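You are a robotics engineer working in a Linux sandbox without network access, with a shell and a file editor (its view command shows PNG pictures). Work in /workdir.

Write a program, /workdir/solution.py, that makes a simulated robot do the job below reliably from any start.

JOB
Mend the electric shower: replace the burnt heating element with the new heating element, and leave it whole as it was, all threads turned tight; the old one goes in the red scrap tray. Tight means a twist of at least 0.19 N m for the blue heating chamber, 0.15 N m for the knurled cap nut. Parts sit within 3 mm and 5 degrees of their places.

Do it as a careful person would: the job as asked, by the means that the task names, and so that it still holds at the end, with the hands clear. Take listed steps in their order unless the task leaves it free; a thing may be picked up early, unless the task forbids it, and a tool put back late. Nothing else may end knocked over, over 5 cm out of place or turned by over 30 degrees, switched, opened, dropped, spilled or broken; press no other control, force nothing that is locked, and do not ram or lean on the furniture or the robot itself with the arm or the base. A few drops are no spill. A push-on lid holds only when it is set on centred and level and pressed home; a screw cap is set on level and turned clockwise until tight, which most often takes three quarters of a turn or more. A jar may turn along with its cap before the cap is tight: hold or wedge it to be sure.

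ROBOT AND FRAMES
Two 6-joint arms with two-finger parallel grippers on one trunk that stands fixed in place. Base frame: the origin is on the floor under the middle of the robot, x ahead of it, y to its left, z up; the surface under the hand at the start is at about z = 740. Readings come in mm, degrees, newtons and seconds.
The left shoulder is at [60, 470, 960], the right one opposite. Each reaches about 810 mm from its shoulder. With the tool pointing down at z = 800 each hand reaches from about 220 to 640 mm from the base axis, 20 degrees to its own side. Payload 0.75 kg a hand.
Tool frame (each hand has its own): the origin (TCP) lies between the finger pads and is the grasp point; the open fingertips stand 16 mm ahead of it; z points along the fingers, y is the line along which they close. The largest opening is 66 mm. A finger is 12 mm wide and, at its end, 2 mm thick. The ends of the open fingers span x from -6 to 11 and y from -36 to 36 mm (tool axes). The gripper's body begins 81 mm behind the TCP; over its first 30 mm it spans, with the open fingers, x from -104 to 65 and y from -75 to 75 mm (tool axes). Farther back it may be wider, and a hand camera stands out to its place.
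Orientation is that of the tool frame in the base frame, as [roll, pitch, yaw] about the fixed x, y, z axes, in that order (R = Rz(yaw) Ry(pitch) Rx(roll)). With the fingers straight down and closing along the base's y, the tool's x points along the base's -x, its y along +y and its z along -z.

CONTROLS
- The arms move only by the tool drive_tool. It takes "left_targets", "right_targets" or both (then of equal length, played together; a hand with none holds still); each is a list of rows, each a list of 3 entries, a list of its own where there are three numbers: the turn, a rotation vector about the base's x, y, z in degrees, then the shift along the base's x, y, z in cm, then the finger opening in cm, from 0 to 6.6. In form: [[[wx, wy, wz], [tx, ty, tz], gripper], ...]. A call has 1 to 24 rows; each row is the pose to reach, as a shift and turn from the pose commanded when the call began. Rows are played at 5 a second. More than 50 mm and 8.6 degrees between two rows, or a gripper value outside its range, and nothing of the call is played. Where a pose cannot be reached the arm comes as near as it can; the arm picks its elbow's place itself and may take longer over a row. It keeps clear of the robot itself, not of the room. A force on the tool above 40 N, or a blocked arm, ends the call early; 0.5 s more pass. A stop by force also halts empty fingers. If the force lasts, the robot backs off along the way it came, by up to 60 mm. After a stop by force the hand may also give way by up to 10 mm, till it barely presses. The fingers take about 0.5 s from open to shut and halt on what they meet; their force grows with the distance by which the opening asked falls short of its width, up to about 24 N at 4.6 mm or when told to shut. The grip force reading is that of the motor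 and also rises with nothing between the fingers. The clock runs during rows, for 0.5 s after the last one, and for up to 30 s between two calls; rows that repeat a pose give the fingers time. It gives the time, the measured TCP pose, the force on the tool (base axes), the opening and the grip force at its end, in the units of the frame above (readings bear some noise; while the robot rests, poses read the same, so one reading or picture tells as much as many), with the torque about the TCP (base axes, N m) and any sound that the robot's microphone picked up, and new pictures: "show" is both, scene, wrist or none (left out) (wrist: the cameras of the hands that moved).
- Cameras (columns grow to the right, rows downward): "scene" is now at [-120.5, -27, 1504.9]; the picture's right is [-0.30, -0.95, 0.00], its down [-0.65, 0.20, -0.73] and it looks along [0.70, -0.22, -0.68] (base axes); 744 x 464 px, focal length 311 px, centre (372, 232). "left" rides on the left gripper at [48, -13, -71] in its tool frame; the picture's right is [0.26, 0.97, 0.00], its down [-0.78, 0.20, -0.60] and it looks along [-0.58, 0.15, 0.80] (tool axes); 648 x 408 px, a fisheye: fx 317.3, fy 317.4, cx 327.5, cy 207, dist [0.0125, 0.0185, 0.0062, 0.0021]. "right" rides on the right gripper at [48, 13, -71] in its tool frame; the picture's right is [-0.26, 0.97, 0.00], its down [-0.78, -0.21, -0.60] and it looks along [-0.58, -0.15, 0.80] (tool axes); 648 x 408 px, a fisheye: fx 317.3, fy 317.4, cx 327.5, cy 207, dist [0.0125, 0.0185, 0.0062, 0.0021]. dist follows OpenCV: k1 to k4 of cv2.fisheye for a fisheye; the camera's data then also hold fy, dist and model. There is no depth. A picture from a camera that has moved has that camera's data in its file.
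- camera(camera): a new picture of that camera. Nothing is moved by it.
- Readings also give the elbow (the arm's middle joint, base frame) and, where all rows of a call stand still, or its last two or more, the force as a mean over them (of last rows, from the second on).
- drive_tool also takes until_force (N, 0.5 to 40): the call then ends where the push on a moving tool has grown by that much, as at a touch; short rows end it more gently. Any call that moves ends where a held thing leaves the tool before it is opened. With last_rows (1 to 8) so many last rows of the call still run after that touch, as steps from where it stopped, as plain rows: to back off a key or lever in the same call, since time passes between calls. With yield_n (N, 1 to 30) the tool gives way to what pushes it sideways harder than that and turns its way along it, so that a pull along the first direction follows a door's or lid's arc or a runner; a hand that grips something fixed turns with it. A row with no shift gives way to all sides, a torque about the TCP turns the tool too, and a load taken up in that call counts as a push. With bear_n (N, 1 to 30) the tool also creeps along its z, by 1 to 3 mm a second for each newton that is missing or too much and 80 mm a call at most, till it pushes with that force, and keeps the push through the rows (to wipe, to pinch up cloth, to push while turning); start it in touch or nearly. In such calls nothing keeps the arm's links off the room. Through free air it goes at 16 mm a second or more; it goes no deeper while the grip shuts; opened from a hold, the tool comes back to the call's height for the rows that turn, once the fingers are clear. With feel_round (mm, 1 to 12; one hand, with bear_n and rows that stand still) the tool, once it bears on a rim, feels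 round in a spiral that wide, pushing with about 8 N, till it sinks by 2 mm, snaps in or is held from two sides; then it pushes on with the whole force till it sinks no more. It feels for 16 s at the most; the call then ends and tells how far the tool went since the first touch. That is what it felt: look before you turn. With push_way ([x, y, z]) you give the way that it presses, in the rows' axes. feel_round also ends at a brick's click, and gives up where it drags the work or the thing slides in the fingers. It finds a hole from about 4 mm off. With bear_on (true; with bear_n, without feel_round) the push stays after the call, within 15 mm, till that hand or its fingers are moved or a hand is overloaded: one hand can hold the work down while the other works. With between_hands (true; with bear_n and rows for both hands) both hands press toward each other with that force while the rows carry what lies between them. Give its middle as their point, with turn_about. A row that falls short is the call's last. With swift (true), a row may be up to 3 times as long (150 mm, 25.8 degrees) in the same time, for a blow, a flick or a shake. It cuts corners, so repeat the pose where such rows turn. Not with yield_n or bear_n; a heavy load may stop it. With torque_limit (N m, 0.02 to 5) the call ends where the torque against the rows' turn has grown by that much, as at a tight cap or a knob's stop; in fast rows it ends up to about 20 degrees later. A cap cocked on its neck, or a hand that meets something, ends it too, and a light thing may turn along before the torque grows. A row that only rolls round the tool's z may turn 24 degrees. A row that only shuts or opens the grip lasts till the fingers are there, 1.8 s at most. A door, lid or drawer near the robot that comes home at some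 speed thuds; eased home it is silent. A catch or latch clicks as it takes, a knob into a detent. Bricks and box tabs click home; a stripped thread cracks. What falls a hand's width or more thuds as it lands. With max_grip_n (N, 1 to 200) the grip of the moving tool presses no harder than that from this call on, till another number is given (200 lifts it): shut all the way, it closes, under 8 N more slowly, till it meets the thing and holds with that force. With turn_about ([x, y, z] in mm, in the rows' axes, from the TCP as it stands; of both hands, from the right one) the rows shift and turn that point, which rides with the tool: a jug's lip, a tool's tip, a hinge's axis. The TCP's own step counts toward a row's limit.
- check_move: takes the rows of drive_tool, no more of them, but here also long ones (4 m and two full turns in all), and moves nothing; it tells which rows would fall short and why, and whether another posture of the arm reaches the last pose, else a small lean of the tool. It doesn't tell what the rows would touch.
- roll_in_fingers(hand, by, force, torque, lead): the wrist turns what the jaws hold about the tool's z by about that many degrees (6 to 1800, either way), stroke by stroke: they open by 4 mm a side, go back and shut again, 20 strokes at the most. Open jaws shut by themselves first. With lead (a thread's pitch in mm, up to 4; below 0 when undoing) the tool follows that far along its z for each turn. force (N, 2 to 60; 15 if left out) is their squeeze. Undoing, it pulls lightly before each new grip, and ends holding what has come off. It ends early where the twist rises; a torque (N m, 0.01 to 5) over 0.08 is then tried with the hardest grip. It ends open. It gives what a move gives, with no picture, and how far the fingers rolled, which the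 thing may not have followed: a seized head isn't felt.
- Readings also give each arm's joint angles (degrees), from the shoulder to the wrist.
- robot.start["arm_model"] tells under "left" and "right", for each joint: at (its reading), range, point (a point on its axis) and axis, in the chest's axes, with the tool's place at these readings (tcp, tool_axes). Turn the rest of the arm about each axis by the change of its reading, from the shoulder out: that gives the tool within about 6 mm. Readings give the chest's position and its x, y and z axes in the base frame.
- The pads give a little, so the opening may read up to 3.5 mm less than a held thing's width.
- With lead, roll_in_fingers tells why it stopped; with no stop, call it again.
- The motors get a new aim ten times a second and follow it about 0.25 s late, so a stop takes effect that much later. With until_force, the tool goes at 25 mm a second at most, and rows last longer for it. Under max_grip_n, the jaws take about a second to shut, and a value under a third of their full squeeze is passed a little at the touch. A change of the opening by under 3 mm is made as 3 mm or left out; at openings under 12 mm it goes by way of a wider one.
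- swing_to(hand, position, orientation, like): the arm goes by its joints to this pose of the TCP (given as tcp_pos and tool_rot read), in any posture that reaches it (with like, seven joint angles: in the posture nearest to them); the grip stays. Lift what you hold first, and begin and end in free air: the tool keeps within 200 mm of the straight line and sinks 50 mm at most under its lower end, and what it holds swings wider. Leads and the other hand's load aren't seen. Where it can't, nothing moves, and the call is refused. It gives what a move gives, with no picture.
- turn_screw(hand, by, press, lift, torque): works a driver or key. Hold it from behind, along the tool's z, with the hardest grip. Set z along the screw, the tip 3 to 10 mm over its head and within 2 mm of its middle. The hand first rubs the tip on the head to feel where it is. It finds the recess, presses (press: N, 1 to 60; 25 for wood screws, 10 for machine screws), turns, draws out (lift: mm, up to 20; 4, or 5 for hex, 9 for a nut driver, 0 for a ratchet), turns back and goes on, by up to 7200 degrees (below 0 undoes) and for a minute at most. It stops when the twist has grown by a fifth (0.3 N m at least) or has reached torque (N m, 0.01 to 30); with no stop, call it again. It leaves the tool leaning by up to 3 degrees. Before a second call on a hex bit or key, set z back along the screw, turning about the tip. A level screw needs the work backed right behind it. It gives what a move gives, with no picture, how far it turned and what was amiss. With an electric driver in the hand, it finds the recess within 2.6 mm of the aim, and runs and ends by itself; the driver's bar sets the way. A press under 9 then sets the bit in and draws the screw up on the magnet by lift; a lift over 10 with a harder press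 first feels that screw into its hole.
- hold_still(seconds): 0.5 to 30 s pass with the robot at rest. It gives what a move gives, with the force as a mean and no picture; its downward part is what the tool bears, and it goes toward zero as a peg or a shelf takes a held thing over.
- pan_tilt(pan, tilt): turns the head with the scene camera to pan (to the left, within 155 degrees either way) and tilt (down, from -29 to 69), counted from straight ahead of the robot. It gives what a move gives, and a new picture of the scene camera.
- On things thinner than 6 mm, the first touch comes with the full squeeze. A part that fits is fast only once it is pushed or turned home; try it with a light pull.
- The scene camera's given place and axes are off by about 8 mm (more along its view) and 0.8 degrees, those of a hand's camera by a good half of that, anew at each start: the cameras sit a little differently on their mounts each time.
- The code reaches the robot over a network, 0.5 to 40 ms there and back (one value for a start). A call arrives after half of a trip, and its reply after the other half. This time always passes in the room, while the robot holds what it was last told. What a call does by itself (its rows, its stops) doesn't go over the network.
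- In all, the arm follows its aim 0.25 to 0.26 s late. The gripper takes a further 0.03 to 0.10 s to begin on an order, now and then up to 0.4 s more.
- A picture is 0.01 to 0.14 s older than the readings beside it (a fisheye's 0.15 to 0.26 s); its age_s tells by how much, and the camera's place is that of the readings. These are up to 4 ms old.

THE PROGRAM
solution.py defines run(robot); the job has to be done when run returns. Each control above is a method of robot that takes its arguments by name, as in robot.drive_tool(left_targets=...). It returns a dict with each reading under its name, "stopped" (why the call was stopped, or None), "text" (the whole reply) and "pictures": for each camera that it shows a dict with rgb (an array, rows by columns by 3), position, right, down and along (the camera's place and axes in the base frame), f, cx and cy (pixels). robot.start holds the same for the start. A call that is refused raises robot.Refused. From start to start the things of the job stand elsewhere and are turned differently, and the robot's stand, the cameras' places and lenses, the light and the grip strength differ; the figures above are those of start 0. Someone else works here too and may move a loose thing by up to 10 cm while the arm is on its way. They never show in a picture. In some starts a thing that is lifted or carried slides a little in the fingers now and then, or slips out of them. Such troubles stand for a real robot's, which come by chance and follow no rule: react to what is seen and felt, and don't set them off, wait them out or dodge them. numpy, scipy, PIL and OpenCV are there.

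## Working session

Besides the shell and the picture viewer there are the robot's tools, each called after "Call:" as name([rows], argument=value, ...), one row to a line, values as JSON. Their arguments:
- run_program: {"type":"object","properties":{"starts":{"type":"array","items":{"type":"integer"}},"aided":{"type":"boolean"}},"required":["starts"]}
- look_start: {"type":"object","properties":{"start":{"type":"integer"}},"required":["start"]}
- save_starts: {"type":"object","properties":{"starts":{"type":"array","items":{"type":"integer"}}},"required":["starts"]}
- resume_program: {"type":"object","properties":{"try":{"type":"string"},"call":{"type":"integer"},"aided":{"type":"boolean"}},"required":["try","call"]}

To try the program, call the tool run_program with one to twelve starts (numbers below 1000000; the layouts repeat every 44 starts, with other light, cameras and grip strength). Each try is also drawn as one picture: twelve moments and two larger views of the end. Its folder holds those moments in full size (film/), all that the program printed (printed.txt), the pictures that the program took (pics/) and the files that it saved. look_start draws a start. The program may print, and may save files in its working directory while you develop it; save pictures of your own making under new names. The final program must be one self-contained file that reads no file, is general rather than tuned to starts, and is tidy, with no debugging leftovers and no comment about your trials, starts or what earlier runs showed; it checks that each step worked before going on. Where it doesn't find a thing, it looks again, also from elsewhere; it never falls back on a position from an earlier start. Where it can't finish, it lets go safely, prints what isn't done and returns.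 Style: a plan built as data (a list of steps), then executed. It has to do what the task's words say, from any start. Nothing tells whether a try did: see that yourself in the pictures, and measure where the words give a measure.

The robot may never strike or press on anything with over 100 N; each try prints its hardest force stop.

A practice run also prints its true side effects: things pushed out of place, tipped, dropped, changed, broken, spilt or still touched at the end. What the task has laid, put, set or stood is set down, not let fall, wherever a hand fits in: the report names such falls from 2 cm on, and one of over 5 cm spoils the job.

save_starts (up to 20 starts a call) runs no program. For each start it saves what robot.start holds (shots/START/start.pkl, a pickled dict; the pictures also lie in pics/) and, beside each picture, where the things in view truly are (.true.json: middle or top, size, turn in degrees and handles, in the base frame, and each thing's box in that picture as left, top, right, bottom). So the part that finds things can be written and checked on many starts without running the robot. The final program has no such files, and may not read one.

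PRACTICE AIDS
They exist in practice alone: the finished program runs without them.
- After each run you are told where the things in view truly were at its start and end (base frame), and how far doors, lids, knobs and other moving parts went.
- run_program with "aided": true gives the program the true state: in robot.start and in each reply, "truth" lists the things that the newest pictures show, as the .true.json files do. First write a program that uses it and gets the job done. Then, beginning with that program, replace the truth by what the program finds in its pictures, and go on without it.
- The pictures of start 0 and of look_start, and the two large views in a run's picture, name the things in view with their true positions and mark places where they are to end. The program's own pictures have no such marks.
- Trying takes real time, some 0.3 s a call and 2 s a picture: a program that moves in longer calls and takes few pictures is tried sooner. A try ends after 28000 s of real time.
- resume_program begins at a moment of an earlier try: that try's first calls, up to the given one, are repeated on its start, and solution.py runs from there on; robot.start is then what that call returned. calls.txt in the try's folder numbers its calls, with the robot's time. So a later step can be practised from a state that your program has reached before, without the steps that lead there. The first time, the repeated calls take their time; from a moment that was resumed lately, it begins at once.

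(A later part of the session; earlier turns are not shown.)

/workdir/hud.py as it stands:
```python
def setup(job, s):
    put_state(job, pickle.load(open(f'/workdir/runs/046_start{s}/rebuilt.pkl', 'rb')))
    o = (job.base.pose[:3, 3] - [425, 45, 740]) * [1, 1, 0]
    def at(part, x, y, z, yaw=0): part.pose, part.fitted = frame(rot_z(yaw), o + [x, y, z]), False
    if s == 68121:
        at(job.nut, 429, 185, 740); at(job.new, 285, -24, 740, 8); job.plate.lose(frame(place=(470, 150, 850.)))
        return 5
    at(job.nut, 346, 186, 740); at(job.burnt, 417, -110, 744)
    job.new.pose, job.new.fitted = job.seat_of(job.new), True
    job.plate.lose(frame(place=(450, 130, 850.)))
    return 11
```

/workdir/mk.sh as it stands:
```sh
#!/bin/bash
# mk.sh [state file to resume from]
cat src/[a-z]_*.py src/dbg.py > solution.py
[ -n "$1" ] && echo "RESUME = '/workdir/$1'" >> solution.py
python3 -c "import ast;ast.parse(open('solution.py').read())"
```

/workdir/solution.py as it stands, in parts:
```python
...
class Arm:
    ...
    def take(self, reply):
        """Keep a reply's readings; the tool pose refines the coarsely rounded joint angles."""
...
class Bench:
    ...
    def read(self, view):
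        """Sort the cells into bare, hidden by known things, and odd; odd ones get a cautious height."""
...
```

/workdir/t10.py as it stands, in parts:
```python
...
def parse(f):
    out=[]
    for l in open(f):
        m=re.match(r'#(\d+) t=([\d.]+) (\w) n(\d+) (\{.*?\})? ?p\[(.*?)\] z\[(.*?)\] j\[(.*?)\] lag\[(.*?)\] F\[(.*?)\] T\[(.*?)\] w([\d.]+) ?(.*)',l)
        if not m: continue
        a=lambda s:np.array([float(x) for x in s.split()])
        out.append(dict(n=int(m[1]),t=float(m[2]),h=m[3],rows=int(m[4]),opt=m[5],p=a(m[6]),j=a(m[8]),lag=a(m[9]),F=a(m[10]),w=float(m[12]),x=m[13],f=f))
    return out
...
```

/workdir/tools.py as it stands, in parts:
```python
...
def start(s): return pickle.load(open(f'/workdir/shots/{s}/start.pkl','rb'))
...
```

```bash
cd /workdir && cat src/h*.py | head -700
```

```text
# ---------------------------------------------------------------- the job

STROKE_END = 160.0
# Height over the plate's holes, roll, outward lean and sideways lean of the tool.
PLATE_VIEWS = ((95, 0, 0, 0), (80, -75, 0, 0), (80, 0, 0, 18), (80, 0, 15, 0), (80, 0, 0, -18), (80, 75, 0, 0),
               (70, 0, 0, 0), (120, 0, 25, 0), (120, 50, 0, 0), (120, -50, 0, 0))


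class Job(Hands):
    """The steps of the repair. Each starts from whatever state the parts are in, so it can be repeated."""

    def __init__(self, robot):
        self.nut = Nut("cap nut", NUT, tone=(-0.1, 0, 0.05))
        self.plate = Plate("spray plate", PLATE, tone=(0.3, 0.45, 0.55))
        self.chamber = Chamber("heating chamber", CHAMBER, tone=(-0.3, 0.15, 0.45))
        self.burnt = Element("burnt element", ELEMENT, tone=(-0.5, -0.45, -0.4))
        self.new = Element("new element", ELEMENT, tone=(0.12, 0.2, 0.23))
        super().__init__(robot, [self.burnt, self.new, self.chamber, self.plate, self.nut])

    # ---- getting to know the bench

    def place_shower(self, pose):
        self.base.pose = self.socket.pose = pose
        for part in (self.burnt, self.chamber, self.plate, self.nut):
            part.pose, part.fitted = self.seat_of(part), True

    def find_the_shower(self):
        self.clear_hands()
        for pan, tilt in ((8, 54), (30, 56), (-15, 50)):
            view = self.scene(self.robot.pan_tilt(pan=pan, tilt=tilt))
            pose = find_shower(view)
            if pose is not None:
                self.place_shower(pose)
                self.tray.pose = find_tray(view)
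                self.bench.read(view)
                return
        raise Trouble("the shower is not in sight")

    def plate_view(self, arm, holes, height, roll, lean, side):
        """Tool pose for a look at the plate; from afar it leans more, rolled round so that its camera looks down."""
        for extra in (0, 15, 30, 42):
            rolled = np.copysign(150 - 0.6 * abs(roll), roll + side) if extra > 15 else roll
            tool = arm.facing(holes[:3, 3] + height * UP, rolled, lean + extra)
            tool[:3, :3] = turn(side * level(heading(tool[:3, 3] - arm.shoulder))) @ tool[:3, :3]
            if norm(gap(tool, arm.within_reach(tool, 8))[:2]) < 95:
                break
        return arm.within_reach(tool, 8)

    def calibrate_on_plate(self, arm):
        """Look at the plate from several sides and fit the errors of an arm to that; gives the plate's pose or None."""
        plate, sightings = self.plate, []
        holes = plate.pose @ plate.holes
        for attitude in PLATE_VIEWS:
            tool = self.plate_view(arm, holes, *attitude)
            if len(sightings) < 7 and self.rate(arm, tool, OPEN, back=0 * UP) < np.inf:
                self.reach_out(arm, tool)
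                view = arm.look()
                pose = plate.sight([view], [holes @ inv(plate.holes)], 24 if sightings else 36, None).pose
                if pose is not None:
                    sightings.append((view, inv(view.pose) @ pose @ plate.holes))
                if pose is not None and len(sightings) == 1:
                    holes = frame(rot_z(heading(pose[:, 0])), np.r_[(pose @ plate.holes)[:2, 3], holes[2, 3]])
        return calibrate(arm, sightings, holes) @ inv(plate.holes) if len(sightings) >= 4 else None

    def measure_the_shower(self):
        """The plate's holes place the shower exactly and calibrate the left arm."""
        pose = self.calibrate_on_plate(self.left)
        if pose is None:
            raise Trouble("the spray plate cannot be made out")
        self.plate.yaw, shift = heading(pose[:, 0]), (pose[:3, 3] - self.base.pose[:3, 3]) * [1, 1, 0]
        print("shower at", desc(pose), "shift", shift)  # DEBUG
        self.scene_shift += shift
        self.place_shower(shifted(self.base.pose, shift))
        self.survey()

    def match_the_right_arm(self):
        """Where the right hand can see the plate too, calibrate it so that it agrees with the left."""
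        pose = self.calibrate_on_plate(self.right)
        if pose is not None:
            self.right.stand = self.plate.pose @ inv(pose)
            print("right stand", desc(self.right.stand), gap(pose, self.plate.pose))  # DEBUG

    # ---- taking apart

    def set_aside(self, part, may_wait=False):
        """Get a part, from the shower or wherever it is, to stand where the left hand can take it from above."""
        left, right = self.arms
        from_above = self.cheapest_grip(left, part, part.grips()[::2])
        for _ in range(7):
            if part.pose is None:
                self.find(part)
            if part.fitted and part.pitch:
                self.unscrew(part)
                self.set_down(Route(0, left, (), True, later=from_above), part.opening)
                continue
            if part.pose[2, 2] > 0.99 and not self.over_shower(part, part.pose) and from_above(part.pose) < np.inf:
                return
            raising, flat = part.raising_grips(), part.flat_grips()
            to_raise, to_shift = (self.cheapest_grip(left, part, grips)
                                  for grips in (raising, sorted(flat, key=lambda grip: grip.cost)[:2]))
            routes = [Route(0, left, raising, True, later=from_above),
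                      Route(25, left, flat, False, later=to_raise),
                      Route(30, right, [] if part.lying else raising, True, later=from_above),
                      Route(45, right, flat, False, later=lambda pose: min(to_raise(pose), 25 + to_shift(pose)))]
            if not self.transfer(part, routes):
                if may_wait:
                    return
                if not part.fitted:
                    part.pose = None
                raise Trouble(f"no hand can get at the {part.name}")
        raise Trouble(f"the {part.name} will not stand")

    def regrip(self, part, angle):
        """Open, wind the wrist to an angle, and take the part on its thread again."""
        arm = self.left
        tool = arm.wound(carry(part.pose, [0, 0, part.grip]), angle)
        arm.grip(part.opening)
        if norm(gap(arm.pose, tool)[:3]) > 12:
            self.reach_out(arm, raised(tool, HOVER))
            arm.settle(arm.within_reach(raised(tool, HOVER)), 1.5, 4)
            self.come_down(arm, tool, 1.8, 2.2)
        else:
            arm.roll(angle)
            self.check(arm)
            arm.settle(tool, 1.8, 2.2)
        self.shut_on(arm, part, part.width)

    def comes_off(self, part):
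        """A light pull on the part that the left hand grips on its thread."""
        arm = self.left
        start = arm.pose
        pull = np.clip(norm((start[:3, 3] - arm.shoulder)[:2]) / 45, 6.5, 11)
        arm.follow(arm.line(raised(start, pull), 4), free=False)
        rise = arm.pose[2, 3] - start[2, 3]
        st(arm, f"   pulled {rise:.1f}")  # DEBUG
        if arm.empty:
            arm.load = None
            part.lose(self.seat_of(part))
            raise Trouble(f"the {part.name} slipped from the fingers")
        if not arm.stopped and rise > 3.5 and rise + arm.force[2] > -2:
            return True
        arm.relax()
        return False

    def unscrew(self, part):
        """Turn a part off its thread and lift it clear."""
        arm, rise = self.left, part.pitch * 2 * STROKE_END / 360
        for _ in range(part.turns + 5):
            self.regrip(part, -STROKE_END)
            hold = inv(arm.pose) @ part.pose
            arm.roll(STROKE_END, sink=-rise)
            self.check(arm)
            to_go = self.seat_of(part)[2, 3] + part.pitch * part.turns - part.pose[2, 3] - rise
            part.pose = raised(part.pose, rise + min(0, to_go))
            if to_go < part.pitch and self.comes_off(part):
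                part.pose = arm.pose @ hold
                self.take_hold(arm, part)
                self.lift(arm)
                return
        raise Trouble(f"the {part.name} does not come off")

    def note_the_socket(self):
        """The burnt element shows how the pins stand."""
        arm, part, yaws = self.left, self.burnt, []
        for roll in (0, 80, -80):
            self.reach_out(arm, arm.facing(part.pose[:3, 3] + 85 * UP, roll))
            pose = part.sight_at_rest(arm.look(), [part.swung(yaw) for yaw in range(0, 180, 6)], 1.5, 0.3)
            yaws += [] if pose is None else [heading(pose[:, 0])]
            for yaw in yaws[:-1]:
                if abs(wrap(yaws[-1] - yaw, 180)) < 6:
                    part.yaw = self.new.yaw = yaw + wrap(yaws[-1] - yaw, 180) / 2
                    part.pose = self.seat_of(part)
                    return
        raise Trouble("the burnt element cannot be made out")

    def in_tray(self, part):
        return self.tray.pose is not None and distance_to(TRAY_HOLLOW, carry(inv(self.tray.pose), part.middle())) < -3

    def scrap(self, part):
        """Put a part in the tray, and see that it lies there."""
        left, right = self.arms
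        for _ in range(5):
            if part.pose is None:
                self.find(part)
            if self.in_tray(part):
                part.lose()
                view = self.look_for(part, np.r_[part.last_seen[:2], BENCH + TRAY_FLOOR], 18, SURE)
                if view is None:
                    raise Trouble(f"the {part.name} is not where it was put")
                if not self.place_tray(view):
                    self.survey()
                if self.in_tray(part):
                    return
            if self.tray.pose is None:
                self.survey()
            if self.tray.pose is None:
                raise Trouble("the tray is not in sight")
            grips, standing = (part.flat_grips(), False) if part.lying else (part.grips((0, 15, 30, 45, 55)), True)
            routes = [Route(0, left, grips, standing, True),
                      Route(60, right, [] if part.fitted else grips, standing, True),
                      Route(120, left, grips, standing, later=self.cheapest_grip(right, part, grips[:48:5]))]
            if not self.transfer(part, routes):
                if not part.fitted:
                    part.lose()
                raise Trouble(f"no hand gets the {part.name} to the tray")
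        raise Trouble(f"the {part.name} does not stay in the tray")

    # ---- putting together

    def aligned(self, part, seat, hold):
        """Tool pose that has a part, held so, on a seat; for a thread, upright and wound back."""
        if not part.pitch:
            return seat @ inv(hold)
        tool = self.left.wound(seat[:3, 3], STROKE_END)
        return shifted(tool, seat[:3, 3] - (tool @ hold)[:3, 3])

    def fetch(self, part):
        """Take up a part and bring it over its seat; gives the seat, turned as suits the hand."""
        arm, options = self.left, [(np.inf, None, None)]
        self.set_aside(part)
        for grip, yaw in product(part.grips(), (0, 180) if part is self.new else (0,)):
            seat = self.seat_of(part) @ frame(rot_z(yaw))
            tool = self.aligned(part, seat, grip.hold)
            cost = self.rate_grip(arm, part, part.pose, grip) + self.rate(arm, tool, grip.opening, [part], 0 * UP)
            if cost < np.inf:
                options.append((cost + abs(arm.solve(tool)[5] - arm.solve(part.pose @ grip.tool)[5]) / 25, grip, seat))
        _, grip, seat = cheapest(options)
        if grip is None:
            raise Trouble(f"the {part.name} cannot be brought to the shower")
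        self.pick_up(arm, part, grip)
        self.reach_out(arm, raised(self.aligned(part, seat, part.hold), self.above_shower() - seat[2, 3]))
        return seat

    def set_on(self, part):
        """Fetch a part and lower it onto its seat, or the start of its thread; the hand keeps hold of it."""
        arm, seat, threaded = self.left, self.fetch(part), part.pitch * part.turns
        arm.snapped = False

        def is_on():
            return arm.snapped or (arm.pose @ part.hold)[2, 3] < seat[2, 3] + threaded + 3.5 and not arm.empty

        for by_feel in [False] * part.tries_by_eye + [True] * 3:
            if not self.measure_hold(arm) or slope(part.hold) > (4 if part.pitch else 12):
                raise Trouble(f"the {part.name} lies askew in the fingers")
            tool = self.aligned(part, seat, part.hold)
            arm.settle(arm.within_reach(raised(tool, arm.pose[2, 3] - tool[2, 3])), 1.5, 4, 3)
            self.move(arm, raised(tool, part.meets + 9), step=5, until_force=10)
            arm.settle(raised(tool, part.meets + 3.5), 0.6, 2.2)
            st(arm, f"   over {tool[:3, 3]}")  # DEBUG
            arm.lower(raised(tool, threaded), part.meets - threaded, 6)
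            st(arm, f"   on {tool[2, 3] + threaded:.1f}")  # DEBUG
            if not is_on():
                self.measure_hold(arm)
            if by_feel and not is_on():
                arm.play([arm.command] * 3, bear_n=8, feel_round=3)
                st(arm, f"   felt")  # DEBUG
            if is_on():
                return
            self.move(arm, raised(tool, part.meets + 16), step=6)
        raise Trouble(f"the {part.name} does not go on")

    def leave(self, part):
        """Let go of a part that is home and rise clear; if it does not sit right, take it off again."""
        arm, seat = self.left, self.seat_of(part)
        self.let_go(arm, part, part.opening, seat)
        part.fitted = True
        self.move(arm, arm.wound(seat[:3, 3] + (part.grip + HOVER + 5) * UP, arm.joints[5]), step=12)

        def sits_right():
            return pose is not None and np.abs(pose[:3, 3] - seat[:3, 3]).max() < 2.5 and slope(pose) < 3.5

        view = arm.look()
        pose = part.sight([view], [seat], 0, SNUG).pose
        print("   seated?", None if pose is None else gap(seat, pose))  # DEBUG
        if not sits_right():
            views = self.second_view(part, part.middle(), view)
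            pose = part.sight(views, [seat, raised(seat, 5)], 6, [2, 2, 3, 4, 4, 4]).pose
            print("   seated??", None if pose is None else gap(seat, pose))  # DEBUG
        if pose is None:
            part.lose()
            raise Trouble(f"the {part.name} is not to be seen in its place")
        if not sits_right():
            part.pose = pose
            self.set_aside(part)
            raise Trouble(f"the {part.name} did not sit right")

    def plug_in(self, part):
        arm = self.left
        self.set_on(part)
        arm.bear(24)
        if not arm.snapped:
            arm.bear(32)
        st(arm, f"   pressed {arm.snapped}")  # DEBUG
        if not arm.snapped:
            raise Trouble(f"the {part.name} does not snap in")
        self.leave(part)

    def lay_on(self, part):
        self.set_on(part)
        self.leave(part)

    def tighten(self, part):
        """Turn on in small steps till the twist is there; tells whether it came before the wrist's end."""
        arm = self.left
        for _ in range(20):
            if arm.joints[5] < 3 - STROKE_END:
                break
            arm.roll(arm.command[5] - 2.5)
            st(arm, f"   tighten {arm.joints[5]:.1f}")  # DEBUG
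            if arm.torque[2] > part.tight:
                return True
        return False

    def screw_on(self, part):
        """Screw a part on, briskly while its thread is known to have turns to go, and tighten it."""
        arm, seat = self.left, self.seat_of(part)
        if part.pose is None:
            self.find(part)
        if part.fitted:
            height, brisk = part.pose[2, 3] - seat[2, 3], 0
            self.regrip(part, STROKE_END)
            self.take_hold(arm, part)
        else:
            height, brisk = part.pitch * part.turns, part.turns * 360 - 50
            self.set_on(part)
        arm.bear(5)
        for stroke in range(part.turns + 6):
            if stroke:
                self.regrip(part, STROKE_END)
            start = arm.joints[5]
            for end, step in ((np.clip(start - brisk, -STROKE_END, start), 22), (-STROKE_END, 8), (-STROKE_END, 8)):
                if arm.joints[5] - end > 5 and not (arm.stopped and arm.joints[5] < start - 1):
                    arm.roll(end, step, part.pitch * (arm.joints[5] - end) / 360, torque_limit=0.15)
            st(arm, f"   stroke to {arm.joints[5]:.1f}")  # DEBUG
            tight = bool(arm.stopped) and self.tighten(part)
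            if tight:
                print("   turns left", (brisk + 50 - start + arm.joints[5]) / 360)  # DEBUG
                self.leave(part)
                return
            height, brisk = height - part.pitch * (start - arm.joints[5]) / 360, brisk - (start - arm.joints[5])
            if not stroke and self.comes_off(part):
                raise Trouble(f"the {part.name} did not catch its thread")
            arm.load, part.pose, part.fitted = None, raised(seat, max(0, height)), True
        self.set_aside(part)
        raise Trouble(f"the {part.name} does not come tight")

    def clear_hands(self):
        for arm in self.arms:
            self.park(arm)


def attempt(job, title, step, details):
    """Try a step a few times, with the hands freed after any kind of failure; tells whether it worked."""
    patience = 9
    while patience > 0:
        try:
            step(*details)
            return True
        except Exception as trouble:
            print(f"trouble ({title}): {trouble}")
            patience -= 3 if isinstance(trouble, Missing) else 1
            unexpected(trouble, job.robot)  # DEBUG
            job.recover()
    return False


def run(robot):
    robot = Proxy(robot)  # DEBUG
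    job = Job(robot)
    plan = [
        ("find the shower", job.find_the_shower, ()),
        ("measure the shower", job.measure_the_shower, ()),
        ("match the right arm to the left", job.match_the_right_arm, ()),
        ("stand the new element ready", job.set_aside, (job.new, True)),
        ("take off the cap nut", job.set_aside, (job.nut,)),
        ("take off the spray plate", job.set_aside, (job.plate,)),
        ("take off the heating chamber", job.set_aside, (job.chamber,)),
        ("see how the burnt element sits", job.note_the_socket, ()),
        ("put the burnt element in the scrap tray", job.scrap, (job.burnt,)),
        ("plug in the new element", job.plug_in, (job.new,)),
        ("screw on the heating chamber", job.screw_on, (job.chamber,)),
        ("set on the spray plate", job.lay_on, (job.plate,)),
        ("screw on the cap nut", job.screw_on, (job.nut,)),
        ("take the hands clear", job.clear_hands, ()),
    ]
    first = resume(job, robot)  # DEBUG
    for number, (title, step, details) in enumerate(plan):
        if number < first: continue  # DEBUG
        if checkpoint(job, robot, number, title): return  # DEBUG
        if not attempt(job, title, step, details):
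            print("not done:", "; ".join(title for title, _, _ in plan[number:]))
            attempt(job, *plan[-1])
            return
        print("done:", title)
    print(SPENT)  # DEBUG
```

```bash
cd /workdir && cat src/dbg.py | head -120; cat src/g_hands.py
```

```text
import pickle, time, os
SPENT = {}
import builtins
def print(*a, file=None, **k):
    if file is not None: return builtins.print(*a, file=file, **k)
    s = ' '.join(str(x) for x in a)
    if OFFLINE or s.startswith(('trouble', 'not done')): builtins.print(s[:230 if OFFLINE else 110])
    if not OFFLINE: builtins.print(s, file=open('log.txt', 'a'))
OFFLINE = False
np.set_printoptions(precision=2, suppress=True, linewidth=220)
KEPT = [0]
TAG = ['']
RESUME = None
def keep(view, arm=None):
    KEPT[0] += 1
    d = dict(view.__dict__); d.pop('arm', None)
    if arm is not None:
        d.update(hand=arm.hand, offsets=arm.offsets, mount=arm.mount, given_mount=arm.given_mount, truth=arm.reply.get('truth'), t=arm.reply['t'], hold=None if arm.load is None else arm.load.hold)
    print(f'   [v{KEPT[0]:03d}]')
    pickle.dump(d, open(f'v{KEPT[0]:03d}_{TAG[0]}.pkl', 'wb'))
def desc(T): return '-' if T is None else f"p{T[:3,3]} z{T[:3,2]} yaw{heading(T[:,0]):.1f}"
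def st(a, tag=''):
    r = a.reply; P = a.pose
    print(f"{tag} t={r['t']} {a.hand} p{P[:3,3]} tilt{P[:2,2]*57.3} F{a.force} T{a.torque} w{a.width}", (r['stopped'] or '')[:60])
    tru(r)
def extra(r):
    skip = ('t:', 'left_', 'right_', 'chest', 'head pan', 'left joints', 'right joints', 'stops so far')
    return ' | '.join(l for l in r['text'].split('\n') if not l.startswith(skip))
LAST = {}
def tru(r):
    for t in r.get('truth') or []:
        if any(n in t['name'] for n in ('nut', 'plate', 'chamber', 'element', 'tray')):
            s = f"{t.get('centre')} yaw {t.get('yaw')} tilt {t.get('tilt')}"
            if LAST.get(t['name']) != s: LAST[t['name']] = s; print('      T', t['name'], s)
def trace(a, n, options):
    r = a.reply; P = a.pose; e = extra(r)
    with open('trace.txt', 'a') as f:
        print(f"#{a.robot.n} t={r['t']} {a.hand[0]} n{n} {options or ''} p{P[:3,3]} z{P[:3,2]} j{np.round(a.joints,1)} lag{a.joints-a.command} F{a.force} T{a.torque} w{a.width} {e}", file=f)
    if e and 'as much as was asked' not in e and 'amount asked' not in e or 'ound' in e.replace('round',''): print('   NOTE', r['t'], e[:250])
class Proxy:
    """Counts calls so that a try can be resumed."""
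    def __init__(s, robot):
        s.robot, s.n, s.start, s.Refused = robot, 0, robot.start, robot.Refused
        if not all(h in (s.start.get('pictures') or {}) for h in ('left', 'right')):
            s.start = dict(s.start, pictures=pickle.load(open('/workdir/shots/0/start.pkl', 'rb'))['pictures'])
    def __getattr__(s, name):
        f = getattr(s.robot, name)
        def g(**k):
            t0 = time.time(); r = f(**k); s.n += 1; s.t = r.get('t')
            e = SPENT.setdefault(name, [0, 0.0]); e[0] += 1; e[1] += round(time.time() - t0, 2)
            return r
        return g
def dump_state(job):
    plain = lambda o, skip: {k: v for k, v in o.__dict__.items() if k not in skip}
    return dict(arms={a.hand: plain(a, ('robot', 'load', 'reply')) for a in job.arms},
                things={t.name: {k: v for k, v in t.__dict__.items() if k in ('pose', 'fitted', 'hold', 'last_seen', 'yaw')} for t in job.bench.things},
                bench=plain(job.bench, ('things', 'tones', 'view', 'first_view')), shift=job.scene_shift,
                views=[v and plain(v, ('tones',)) for v in (job.bench.first_view, job.bench.view)])
def put_state(job, d):
    for a in job.arms: a.__dict__.update(d['arms'][a.hand])
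    for t in job.bench.things: t.__dict__.update(d['things'][t.name])
    job.bench.__dict__.update(d['bench']); job.scene_shift = d['shift']
    def mk(x):
        if x is None: return None
        v = View.__new__(View); v.__dict__.update(x); return v
    job.bench.first_view, job.bench.view = map(mk, d['views'])
def checkpoint(job, robot, number, title):
    TAG[0] = f's{number:02d}'
    pickle.dump(dict(dump_state(job), n=robot.n, kept=KEPT[0], number=number), open(f'state_{number:02d}.pkl', 'wb'))
    print(f'=== {number} {title}: call {robot.n} t={robot.__dict__.get("t")} cpu={time.process_time():.0f}')
    return number >= STOP
STOP = 99
def resume(job, robot):
    if RESUME is None: return 0
    d = pickle.load(open(RESUME, 'rb')); put_state(job, d); robot.n = d['n']; KEPT[0] = d['kept']
    return d['number']

def unexpected(e, robot):
    if not isinstance(e, Trouble):
        import traceback
        print('trouble UNEXPECTED', repr(e)); print(traceback.format_exc())
# ---------------------------------------------------------------- finding, taking and setting down

# A way to move a part: by which arm and grips, to stand or lie, in the tray or not, and what a goal costs later on.
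Route = namedtuple("Route", "cost arm grips standing to_tray later", defaults=(False, None))
HOVER = 30.0
FLATTEST = -0.45  # upward part of the tool's z
DRAW_OUT = 88.0  # takes the fingers from under a part that tips over


def cheapest(options):
    return min(options, key=lambda option: option[0])


class Hands:
    """Both arms at the bench, with what is known of the things on it."""

    def __init__(self, robot, parts):
        self.robot, self.parts = robot, parts
        self.left, self.right = self.arms = Arm(robot, "left"), Arm(robot, "right")
        self.base, self.socket = Thing("shower", BASE, hollow=HOLLOW), Thing("socket", SOCKET)
        self.tray = Thing("tray", TRAY, hollow=TRAY_HOLLOW)
        self.bench = Bench([self.base, self.socket, self.tray] + parts)
        self.scene_shift, self.failed_grips, self.sought = np.zeros(3), [], None

    def seat_of(self, part):
        return frame(rot_z(part.yaw), self.base.pose[:3, 3] + part.seat * UP)

    def over_shower(self, part, pose):
        return norm((part.middle(pose) - self.base.pose[:3, 3])[:2]) < BASE[-1][0] + part.radius

    def above_shower(self):
        """The height that clears the shower and all that is fitted to it."""
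        return BENCH + 10 + max([BASE[-1][3]] + [part.seat + part.length for part in self.parts if part.fitted])

    # ---- planning

    def room(self, arm, joints, opening, but=()):
        """Least spare room round the hand, and least height of the hand over the bench (finger ends aside).

        A part that is being sought may stand on its edge in the shower."""
        points, needs = arm.body(joints, opening)
        room = self.bench.room(points, but, slim=needs < 4)
        if self.sought:
            on_edge = ((self.sought.radius + 8, 0, 0, 48 + 2 * self.sought.radius),)
            room = np.minimum(room, distance_to(on_edge, points - self.base.pose[:3, 3]))
        return (room - needs).min(), (points[24:, 2] - needs[24:]).min() - BENCH

    def rate(self, arm, tool, opening, but=(), back=HOVER * UP, flattest=FLATTEST):
        """Cost of going to a pose by way of a hover; infinite if either cannot be had."""
        postures = [arm.solve(pose) if pose[2, 2] < flattest else None for pose in (tool, shifted(tool, back))]
        if any(joints is None or strain(joints) == np.inf for joints in postures):
            return np.inf
        room, height = self.room(arm, postures[0], opening, but)
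        if min(room + 2, height) >= 0:
            room = min(room, self.room(arm, postures[1], opening, but)[0])
        if min(room + 2, height) < 0:
            return np.inf
        return strain(postures[0]) + 0.25 * max(0, 12 - room) ** 2 + 12 * max(0, 4 - room) + max(0, 10 - height)

    def rate_grip(self, arm, part, pose, grip):
        tool = pose @ grip.tool
        failures = sum((np.abs(tool - failed) < [0.15, 0.15, 0.15, 12]).all() for failed in self.failed_grips)
        cost = self.rate(arm, tool, grip.opening, [part], -HOVER * tool[:3, 2])
        if cost < np.inf and not part.fitted and self.over_shower(part, pose):
            cost = max(cost, self.rate(arm, tool, grip.width, [part], 0 * UP))
        return cost + grip.cost + 40 * abs(tool[2, 1]) + 40 * failures

    def cheapest_grip(self, arm, part, grips):
        """Tells for a goal what taking the part up from there would cost."""
        return lambda pose: min((self.rate_grip(arm, part, part.settled(pose), grip) for grip in grips), default=np.inf)

    def spots_on_bench(self, part, radius):
        """Free (cost, place) pairs, the cheapest first; the less room a spot leaves for the wide parts, the dearer."""
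        near = self.base.pose[:3, 3]
        costs, places = self.bench.spots(radius, near, [part])
        ways, last, last_radius = np.ones((len(places), 1), np.float32), np.zeros((1, 3)), 0.0
        for other in self.parts:
            if other.fitted and other.radius > 25 and other is not part:
                theirs = self.bench.spots(other.radius, near, [part])[1]
                theirs = theirs[norm((theirs - self.left.shoulder)[:, :2], axis=1) < 585]
                ways = ways @ (cdist(last, theirs) > last_radius + other.radius + 15)
                ways *= cdist(places, theirs) > radius + other.radius + 15
                last, last_radius = theirs, other.radius
        costs += 150 / np.sqrt(1 + ways.sum(1))
        return [(costs[i] - costs.min(), places[i]) for i in np.argsort(costs)]

    def spots_for(self, route, part):
        if not route.to_tray:
            return self.spots_on_bench(part, part.radius if route.standing else max(part.radius, part.length / 2) + 5)
        places = [(0.25 * abs(x) + 0.6 * abs(y), (x, y, TRAY_FLOOR))
                  for x in (0, -15, 15, -30, 30) for y in (0, -13, 13) if route.standing or abs(x) + 2 * abs(y) < 20]
        return [(cost, carry(self.tray.pose, place)) for cost, place in sorted(places)]

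    def best_goal(self, route, part, hold, opening):
        """The cheapest (cost, pose) goal of a route for a part that is held so; the cost is infinite without one."""
        arm, axes, best = route.arm, part.attitude(route.standing, hold), (np.inf, None)
        poses = [part.rested(rot_z(yaw) @ axes, np.zeros(3)) for yaw in range(0, 360, 20)]
        flattest = -0.2 if part.on_edge(axes) else FLATTEST
        for (cost, spot), pose in product(self.spots_for(route, part), poses):
            pose = shifted(pose, spot)
            tool = pose @ inv(hold)
            if cost + 10 > best[0] or tool[2, 2] > flattest:
                break
            back = -DRAW_OUT * level(heading(pose[:, 2])) if part.on_edge(axes) else HOVER * UP
            cost += self.rate(arm, tool, opening, [part], back, flattest)
            if cost < best[0] and arm.load:
                cost += abs(arm.solve(tool)[5] - arm.joints[5]) / 25
            if cost < best[0] and route.later:
                cost += route.later(pose)
            best = cheapest([best, (cost, pose)])
        return best

    def choose(self, part, routes):
        """The cheapest route and grip by which a part gets from where it is to a goal, or (None, None)."""
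        best = (np.inf, None, None)
        for route in routes:
            tried = set()
            for cost, grip in sorted(((route.cost + self.rate_grip(route.arm, part, part.pose, grip), grip)
                                      for grip in route.grips), key=lambda option: option[0]):
                if cost + 8 >= best[0]:
                    break
                slant = tuple(np.round(grip.hold[:3, :3].T @ part.attitude(route.standing, grip.hold)[2], 1))
                if slant not in tried:
                    tried.add(slant)
                    cost += self.best_goal(route, part, grip.hold, grip.opening)[0]
                    best = cheapest([best, (cost, route, grip)])
        print("   choose", part.name, round(best[0], 1), best[1] and (best[1].arm.hand, best[1].cost, desc(part.pose @ best[2].tool), best[2].opening))  # DEBUG
        return best[1:]

    def clearance(self, arm, joints):
        """Least room round the hand and its load, the bench included."""
        pose, room = arm.pose_at(joints), self.room(arm, joints, arm.width // 6 * 6 + 6)[0]
        points = carry(pose, hand_points(OPEN)[:8, :3])
        if arm.load:
            points = np.vstack([points, carry(pose @ arm.load.hold, arm.load.bulk)])
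            room = min(room, self.bench.room(points[8:]).min())
        return min(room, points[:, 2].min() - BENCH)

    def way_to(self, arm, end):
        """Joint angles that lead up as far as needed, across (if need be near the shoulder), and down to a posture.

        Near an end beside something tall, the room that this end has is enough."""
        ends = [(joints, arm.pose_at(joints)[:3, 3]) for joints in (arm.joints, end)]
        rooms = [(place[:2], self.clearance(arm, arm.upward(joints, place[2] + 100)[-1]) - 2) for joints, place in ends]

        def clear(joints):
            place = arm.pose_at(joints)[:2, 3]
            return self.clearance(arm, joints) > min(margin, *(room + 0.2 * norm(place - at) for at, room in rooms))

        for margin, tucked in product((17, 8, 2), (False, True)):
            for height in np.arange(min(1090, *(place[2] for _, place in ends)), 1100, 20):
                up, down = arm.upward(arm.joints, height), arm.upward(end, height)[::-1]
                stations = [up[-1]] + [arm.tucked(joints) for joints in (up[-1], down[0]) if tucked] + [down[0]]
                legs = [(start, stop, arm.across(start, stop)) for start, stop in zip(stations, stations[1:])]
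                if all(clear(joints) for start, stop, leg in legs
                       for joints in np.linspace(start, stop, 2 * len(leg) + 1)):
                    if margin < 17 or tucked: print("   way", margin, tucked, height)  # DEBUG
                    return up[1:] + [joints for _, _, leg in legs for joints in leg] + down[1:]
        raise Trouble(f"the {arm.hand} arm has no clear way")

    # ---- moving

    def check(self, arm):
        """Raise Trouble if the last move was stopped or the hand has lost its load."""
        stopped, part = arm.stopped, arm.load
        if stopped:
            arm.relax()
        if part and arm.empty:
            arm.load = None
            part.lose(arm.pose @ part.hold)
            raise Trouble(f"the {part.name} slipped from the fingers")
        if stopped:
            raise Trouble(f"the {arm.hand} arm was {stopped}")

    def move(self, arm, goal, **options):
        arm.move(arm.within_reach(goal), **options)
        self.check(arm)

    def travel(self, arm, goal):
        end = arm.solve(goal)
        if end is None:
            raise Trouble(f"the {arm.hand} arm cannot reach {goal[:3, 3].round()}")
        arm.follow(self.way_to(arm, end))
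        self.check(arm)
        for limit in (4, 8, 8):
            if norm(gap(arm.pose, goal)[:3]) > limit:
                self.move(arm, goal)
        if norm(gap(arm.pose, goal)[:3]) > 25:
            raise Trouble(f"the {arm.hand} arm is held up on its way")

    def park(self, arm):
        pose = arm.facing(arm.shoulder + [260, 0, 120])
        if norm(gap(arm.pose, pose)[:3]) > 20:
            self.travel(arm, pose)

    def reach_out(self, arm, goal):
        self.park(self.right if arm is self.left else self.left)
        self.travel(arm, arm.within_reach(goal))

    # ---- looking

    def scene(self, reply):
        view = View(reply["pictures"]["scene"])
        view.pose = shifted(view.given, self.scene_shift)
        keep(view)  # DEBUG
        return view

    def survey(self):
        """With both arms out of the way, find the tray anew and map the bench."""
        for arm in self.arms:
            self.park(arm)
        view = self.scene(self.robot.camera(camera="scene"))
        self.tray.pose = find_tray(view)
        self.bench.read(view)

    def view_of(self, part, place, arms, dislike=lambda side: 0.0):
        """Picture of a place from a hand with a clear line of sight, or None; `dislike` rates the side it is from."""
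        options = [(np.inf, None, None)]
        for arm, away, lean, roll in product(arms, (95, 135), (0, 15, 30, 45), range(-135, 136, 45)):
            tool = arm.facing(place, roll, lean) @ frame(place=(25, 0, -away))
            eye = (tool @ arm.mount)[:3, 3]
            cost = self.rate(arm, tool, OPEN, back=0 * UP) + dislike(unit(eye - place))
            if cost < np.inf:
                cost += 3 * max(0, 20 - self.bench.room(np.linspace(place, eye, 12)[4:], [part]).min())
                cost += 0.3 * (lean + away) + 15 * (arm is self.right) + norm(gap(arm.pose, tool)[3:]) / 30
                options.append((cost, arm, tool))
        _, arm, tool = cheapest(options)
        if arm is None:
            return None
        self.reach_out(arm, tool)
        arm.grip(OPEN)
        return arm.look()

    def second_view(self, part, place, view):
        """A view together with one from another side, if that can be had."""
        first = unit(view.pose[:3, 3] - place)
        other = self.view_of(part, place, [view.arm], lambda side: 0.0 if side @ first < 0.88 else np.inf)
        return [view] if other is None else [view, other]

    def look_for(self, part, place, reach, least):
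        """Look closely at a place on a level. If the part is there, note its pose and give the picture."""
        middle, guesses = place + (part.half_high + 5) * UP, part.rest_poses(place)
        view = self.view_of(part, middle, self.arms)
        if view is None:
            return None
        sure = view.arm.calibrated
        pose = part.sight_at_rest(view, guesses, reach + 18 * (not sure), 1 if sure else 3, least)
        if pose is None:
            views = self.second_view(part, middle, view)
            pose = part.sight(views, guesses + part.tumbled_poses(middle), 40, LOOSE, least).pose
        if pose is None or self.bench.collides(part, pose):
            return None
        part.pose = pose
        return view

    def look_in_tray(self, part):
        return self.tray.pose is not None and self.look_for(part, carry(self.tray.pose, TRAY_FLOOR * UP), 45, SURE)

    def look_on_shower(self, part):
        """Look for a part on its seat or tumbled into the shower, and note its pose; tells whether it is there."""
        seat = self.seat_of(part)
        view = self.view_of(part, part.middle(seat), self.arms)
        if view is None:
            return False
        views = self.second_view(part, part.middle(seat), view)
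        part.pose = max(part.sight(views, [seat, raised(seat, part.meets)], 0, SNUG, SURE),
                        part.sight(views, part.tumbled_poses(part.middle(seat)), 50, LOOSE, SURE),
                        key=lambda seen: seen.quality).pose
        if part.pose is not None and part.pitch and slope(part.pose) < 18:
            off = part.pose[:3, 3] - seat[:3, 3]
            if norm(off[:2]) < 4 and off[2] < part.meets + 3:
                part.pose, part.fitted = raised(seat, max(0, off[2])), True
        return part.pose is not None

    def look_round_shower(self, part):
        """Look from all round for a part that shows itself to one side only; yields whether it was seen."""
        middle = part.middle(self.seat_of(part))
        for yaw in part.sides:
            view = self.view_of(part, middle, self.arms, lambda side: -150 * side @ level(yaw))
            part.pose = view and part.sight([view], part.tumbled_poses(middle), 40, LOOSE, SURE).pose
            yield part.pose is not None

    def search(self, part):
        """Look at odd patches, in tray and shower, and where the bench is hidden; yields the outcome of each look."""
        seat, lost = self.seat_of(part), part.last_seen is not None
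        near = part.last_seen if lost else seat[:3, 3]

        def at_patches(count, only_new, least=0.0, most=2.6):
            self.survey()
            patches = [patch for patch in self.bench.patches(part, near, only_new) if least <= patch[0] < most]
            for cost, place in patches[:count]:
                yield self.look_for(part, place, 18, SURE if cost < 1.6 else CERTAIN)

        if lost and self.tray.pose is not None and norm((near - self.tray.pose[:3, 3])[:2]) < TRAY[0][0]:
            yield self.look_in_tray(part)
        yield from at_patches(1, lost)
        yield from at_patches(3, lost)
        if lost and all(other.seat < part.seat for other in self.parts if other.fitted):
            yield self.look_on_shower(part)
            yield from self.look_round_shower(part)
        if lost and not self.over_shower(part, frame(place=near)):
            yield self.look_for(part, np.r_[near[:2], BENCH], 36, SURE)
        yield self.look_in_tray(part)
        yield from at_patches(2, lost, 2.6, 3.6)
        for place in self.bench.blind_spots(near)[:12]:
            yield self.look_for(part, place, 36, CERTAIN)
        yield from at_patches(3, False)

    def find(self, part):
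        self.sought = part
        if not any(self.search(part)):
            raise Missing(f"the {part.name} is nowhere to be seen")
        self.sought = None
        self.bench.explain(part.middle(), max(part.radius, part.length / 2) + 16)

    def measure_hold(self, arm):
        """See how the part lies in the fingers now; tells whether it could be seen. A slide has to show clearly."""
        part, view, play = arm.load, arm.look(), [2, 2, 2, 3, 3, 4]
        self.check(arm)
        seen = part.sight([view], [arm.pose @ part.hold], 0, play)
        if seen.quality < SURE:
            pads = np.array([2.5, 0, 7])
            guesses = [raised(arm.pose @ frame(rot_y(angle), pads - rot_y(angle) @ pads) @ part.hold, -drop)
                       for drop in (0, -3, 3, 6, 9, 12) for angle in range(-24, 25, 6)]
            slid = part.sight([view], guesses, 6, play, max(SURE, seen.quality + 0.2))
            seen = slid if slid.quality else seen
        if seen.quality:
            print("   hold changed by", gap(arm.pose @ part.hold, seen.pose))  # DEBUG
            part.hold = inv(arm.pose) @ seen.pose
        return seen.quality > 0

    def place_tray(self, view):
        """Note where a hand's picture shows the tray; tells whether it did."""
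        pose = sight_tray(view, self.tray.pose)
        if pose is not None:
            self.tray.pose = pose
        return pose is not None

    # ---- taking and setting down

    def shut_on(self, arm, part, width):
        arm.least_width = min(6.0, width - 5)
        if abs(arm.grip(0) - width) > 5:
            part.lose()
            raise Trouble(f"the fingers missed the {part.name}")

    def come_down(self, arm, goal, *tolerances):
        """Bring the open fingers down round a part; a touch is fine only at the very end."""
        arm.move(goal, step=5, until_force=12)
        if arm.stopped and norm(gap(arm.pose, goal)[:3]) < 4:
            arm.relax()
        else:
            self.check(arm)
            arm.settle(goal, *tolerances)

    def take_hold(self, arm, part):
        """The gripped part goes with the hand from now on."""
        part.hold, part.pose, part.fitted, arm.load = inv(arm.pose) @ part.pose, None, False, part

    def pick_up(self, arm, part, grip):
        """Bring the open fingers round a part, looking at it again on the way; shut them and lift."""
        def tool(back=0.0):
            return arm.within_reach(part.pose @ grip.tool @ frame(place=(0, 0, -back)))

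        planned = part.middle()
        self.reach_out(arm, tool(HOVER))
        view = arm.look()
        pose = part.sight_at_rest(view, [part.swung(yaw) for yaw in (0, -8, 8)[:len(part.yaws)]], 21, 1)
        if pose is not None:
            part.pose = pose
        elif not part.fitted and not part.turned_away(view):
            part.lose()
            raise Trouble(f"the {part.name} is not where it was")
        if norm(part.middle() - planned) > 4:
            joints = arm.solve(raised(part.pose @ grip.tool, -8))
            if joints is None or self.room(arm, arm.solve(tool()), grip.opening, [part])[0] < -2.5:
                raise Trouble(f"the {part.name} needs another grip")
            self.move(arm, tool(HOVER), step=12)
        arm.grip(grip.opening)
        self.failed_grips.append(tool())  # until it has worked
        if grip.low:
            self.move(arm, raised(tool(), 10), step=12)
            arm.settle(raised(tool(), 10), 1.5, 3, 2)
            if not arm.lower(tool(), 1, 14) or arm.pose[2, 3] > tool()[2, 3] + 4.5:
                part.lose()
                raise Trouble(f"the fingers did not get down beside the {part.name}")
            part.pose = raised(part.pose, arm.pose[2, 3] - tool()[2, 3])
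            arm.settle(raised(tool(), 2), 1.5, 1.3)
        else:
            self.come_down(arm, tool())
        self.shut_on(arm, part, grip.width)
        st(arm, f"   gripped {arm.pose[:3, 3] - tool()[:3, 3]}")  # DEBUG
        squeezed = arm.pose[:3, 1] * (arm.pose[:3, 1] @ (arm.pose - tool())[:3, 3])
        part.pose = shifted(part.pose @ grip.tool @ grip.hold, squeezed)
        self.take_hold(arm, part)
        self.lift(arm)
        self.failed_grips.pop()

    def lift(self, arm):
        """Lift the load straight up; out of the shower, till it is clear of it."""
        start, pose = arm.pose, arm.pose @ arm.load.hold
        rise = self.above_shower() - carry(pose, arm.load.bulk)[:, 2].min()
        self.move(arm, raised(start, 16), step=4)
        if rise > 18 and self.over_shower(arm.load, pose):
            self.move(arm, raised(start, rise), step=10)

    def let_go(self, arm, part, opening, pose):
        arm.relax()
        arm.grip(opening)
        arm.load, part.pose = None, pose

    def carry_over(self, route, opening):
        """Carry the load over the best goal of a route, or else over any free spot; gives that goal."""
        arm, part = route.arm, route.arm.load
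        standing = (arm.pose @ part.hold)[2, 2] > 0.7
        for way in (route, Route(0, arm, (), standing), Route(0, arm, (), not standing)):
            goal = self.best_goal(way, part, part.hold, opening)[1]
            if goal is not None:
                self.reach_out(arm, raised(goal @ inv(part.hold), HOVER))
                return goal
        raise Trouble(f"there is no room for the {part.name}")

    def tip_over(self, arm, goal, opening):
        """Stand the load on its edge, and draw the fingers out from under it so that it sinks onto its foot."""
        part, back = arm.load, -DRAW_OUT * level(heading(goal[:, 2]))
        tool = goal @ inv(part.hold)
        self.measure_hold(arm)
        arm.lower(raised(tool, BENCH - carry(tool @ part.hold, part.bulk)[:, 2].min()), HOVER - 10, 4)
        st(arm, f"   on edge {tool[:3, 3]} {desc(arm.pose @ part.hold)}")  # DEBUG
        self.let_go(arm, part, opening, part.settled(goal))
        part.lose()
        self.move(arm, shifted(arm.pose, back + 3 * UP), step=6, until_force=15)
        self.move(arm, raised(arm.pose, HOVER), step=12)

    def set_down(self, route, opening):
        """Carry the load to a goal, lower it till it rests, and let go. One that hung askew has to be found anew."""
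        arm, part = route.arm, route.arm.load
        goal, tray = self.carry_over(route, opening), self.tray.pose
        if part.on_edge(goal):
            self.tip_over(arm, goal, opening)
            return
        seen = not route.to_tray or self.place_tray(arm.look())
        if route.to_tray and norm(gap(tray, self.tray.pose)[:2]) > 3:
            goal = self.carry_over(route, opening)
        planned = goal @ inv(part.hold)
        seen &= self.measure_hold(arm)
        tool = goal @ inv(part.hold)
        sure = seen and norm(gap(planned, tool)[3:]) < 20 and self.rate(arm, tool, opening, [part], 12 * UP) < np.inf
        if sure:
            self.move(arm, raised(tool, 12), step=12)
        else:
            tool = planned
        landed = arm.lower(tool, 1 if sure else HOVER - 4, 16)
        st(arm, f"   set down {tool[:3, 3]} {sure}")  # DEBUG
        if not landed or arm.empty:
            self.check(arm)
            self.bench.shun(goal[:3, 3])
            raise Trouble(f"the {part.name} did not come to rest")
        off = arm.pose[:3, 3] - tool[:3, 3]
        self.let_go(arm, part, opening, shifted(goal, off * [1, 1, 0]))
        if not sure or off[2] > 10:
            part.lose()
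        self.move(arm, raised(tool, max(0, off[2]) + HOVER + 5), step=12)

    def transfer(self, part, routes):
        """Move a part by the best of some routes; tells whether there was one."""
        route, grip = self.choose(part, routes)
        if route is not None:
            self.pick_up(route.arm, part, grip)
            self.set_down(route, grip.opening)
        return route is not None

    # ---- after trouble

    def put_away(self, arm):
        if arm.load and not arm.empty:
            self.lift(arm)
            self.set_down(Route(0, arm, (), (arm.pose @ arm.load.hold)[2, 2] > 0.7), min(arm.width + 20, OPEN))

    def lower_in_place(self, arm):
        if arm.load and not arm.empty:
            height = carry(arm.pose @ arm.load.hold, arm.load.bulk)[:, 2].min() - BENCH
            arm.lower(raised(arm.pose, -height), height, 12)

    def open_and_rise(self, arm):
        part, arm.load = arm.load, None
        if part:
            part.lose(arm.pose @ part.hold)
        if part or arm.pose[2, 3] < 1000:
            arm.relax()
            arm.grip(min(max(arm.width + 12, arm.opening), OPEN))
            arm.follow(arm.upward(arm.joints, arm.pose[2, 3] + HOVER))

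    def recover(self):
        """Set down what a hand still holds, at worst where it is; open the hands and lift them clear."""
        for arm, remedy in product(self.arms, (self.put_away, self.put_away, self.lower_in_place, self.open_and_rise)):
            try:
                remedy(arm)
            except Exception as trouble:
                print(f"trouble (letting go): {trouble}")
                unexpected(trouble, self.robot)  # DEBUG
```

```bash
cd /workdir && grep -n "^18[2-4]\b" runs/046_start68121/calls.txt | cut -c1-150; grep -n "^3\(18\|19\|20\)\b" runs/046_start65076/calls.txt | cut -c1-150; head -3 runs/046_start68121/calls.txt | cut -c1-150; sed -n 181,186p runs/046_start68121/calls.txt | cut -c1-150; sed -n 317,322p runs/046_start65076/calls.txt | cut -c1-150; cp solution.py old/solution_final_e_untested.py
```

```text
182:182 313.7 s drive_tool
183:183 316.8 s drive_tool
184:184 316.9 s camera
318:318 516.4 s drive_tool
319:319 519.9 s drive_tool
320:320 520.0 s camera
1 2.8 s drive_tool
2 5.7 s drive_tool
3 7.0 s pan_tilt
181 312.3 s drive_tool
182 313.7 s drive_tool
183 316.8 s drive_tool
184 316.9 s camera
185 322.8 s drive_tool
186 323.7 s drive_tool
317 515.0 s drive_tool
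318 516.4 s drive_tool
319 519.9 s drive_tool
320 520.0 s camera
321 526.3 s drive_tool
322 529.2 s drive_tool
```

```bash
cd /workdir && ./mk.sh && cat hud.py >> solution.py && cat >> solution.py <<'EOF'
def resume(job, robot):
    global STOP
    s = 68121 if robot.start['t'] < 400 else 65076
    n = setup(job, s)
    STOP = n + 1
    for a in job.arms: a.take(robot.start); a.command = a.at_ease; a.opening = min(a.width, 66.0)
    return n
EOF
python3 -c "import ast;ast.parse(open('solution.py').read())"
```

```text
(no output)
```

Call:
resume_program(try="046_start68121", call=183)

```text
start 68121: the program ran to its end; ended at 406 s after 47 calls; force stops 0; side effects: none; picture: runs/048_start68121/film.png
truly, at the start (base frame, mm): grey spray plate middle [425.0, 45.0, 840.0], turned -90.0 degrees; new heating element middle [559.0, -58.0, 749.0], turned 17.0 degrees; knurled cap nut middle [425.0, 45.0, 868.0], turned -90.0 degrees; scrap top [368.0, -206.0, 744.0], turned -64.0 degrees; red scrap tray middle [368.0, -206.0, 752.0], turned -64.0 degrees; notched timber block middle [310.0, -400.0, 765.0], turned -86.0 degrees; red grommet middle [480.0, -360.0, 749.0], turned -90.0 degrees; punched steel stud middle [465.0, -440.0, 757.0], turned -3.0 degrees; leaflet middle [713.0, -39.0, 873.0], turned -86.0 degrees
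truly, at the end (base frame, mm): grey spray plate middle [338.0, 306.0, 758.0], turned 85.0 degrees; new heating element middle [285.0, -24.0, 763.0], turned 98.0 degrees; knurled cap nut middle [429.0, 185.0, 750.0], turned -68.0 degrees; scrap top [368.0, -206.0, 744.0], turned -64.0 degrees; red scrap tray middle [368.0, -206.0, 752.0], turned -64.0 degrees; leaflet middle [713.0, -39.0, 873.0], turned -86.0 degrees
```

```bash
cd /workdir; cat runs/048_start68121/log.txt | cut -c1-220; cat runs/048_start68121/printed.txt | tail
```

```text
=== 5 take off the spray plate: call 0 t=None cpu=1
   [v001]
tray 0.85 [ 376. -206.] 25.000000000000004
patches [(array([620., 300.]), 1.48, array([-0.04, -0.05, -0.06])), (array([726., 838.]), 5.31, array([-0.21, -0.24, -0.33]))]
   [v002]
   sight spray plate [(0.42, -1.0)] p[572.07 283.81 781.05] z[ 0.08 -0.06 -1.  ] yaw-179.9
   [v003]
   sight spray plate [(0.99, -1.0), (0.98, -1.0), (0.98, -1.0), (0.97, -1.0), (0.66, -0.99)] p[569.66 280.68 777.94] z[-0. -0. -1.] yaw177.9
   choose spray plate 69.7 ('left', 25, 'p[527.61 320.1  777.83] z[ 0.56  0.52 -0.65] yaw43.0', 28.0)
   [v004]
   sight spray plate [(0.87, -1.0)] p[569.5  281.22 777.63] z[ 0. -0. -1.] yaw177.9
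   gripped [ 0.72 -0.44  0.17] t=358.5 left p[528.18 320.21 777.53] tilt[32.25 29.67] F[ 1.2 -1.3  0. ] T[-0.05 -0.01  0.02] w5.8 
   [v005]
   sight spray plate [(0.9, 0.51)] p[355.26 315.47 819.85] z[0.52 0.68 0.51] yaw-63.7
   hold changed by [ 1.39  0.71 -0.71  0.08  0.77 -2.  ]
   on edge [399.85 278.96 794.17] p[355.38 316.43 791.37] z[0.53 0.68 0.51] yaw-64.3 t=381.0 left p[399.65 280.68 794.84] tilt[31.39 44.38] F[0.3 1.6 4.5] T[0.12 0.1  0.02] w5.4 
   [v006]
tray 0.84 [ 376. -206.] 25.000000000000004
patches [(array([352., 320.]), 0.74, array([ 0.  , -0.  , -0.01])), (array([722., 836.]), 5.67, array([-0.45, -0.48, -0.58]))]
   [v007]
   sight spray plate p[340.03 310.   739.63] z[-0.  0.  1.] yaw-4.1
done: take off the spray plate
=== 6 take off the heating chamber: call 47 t=None cpu=9
```

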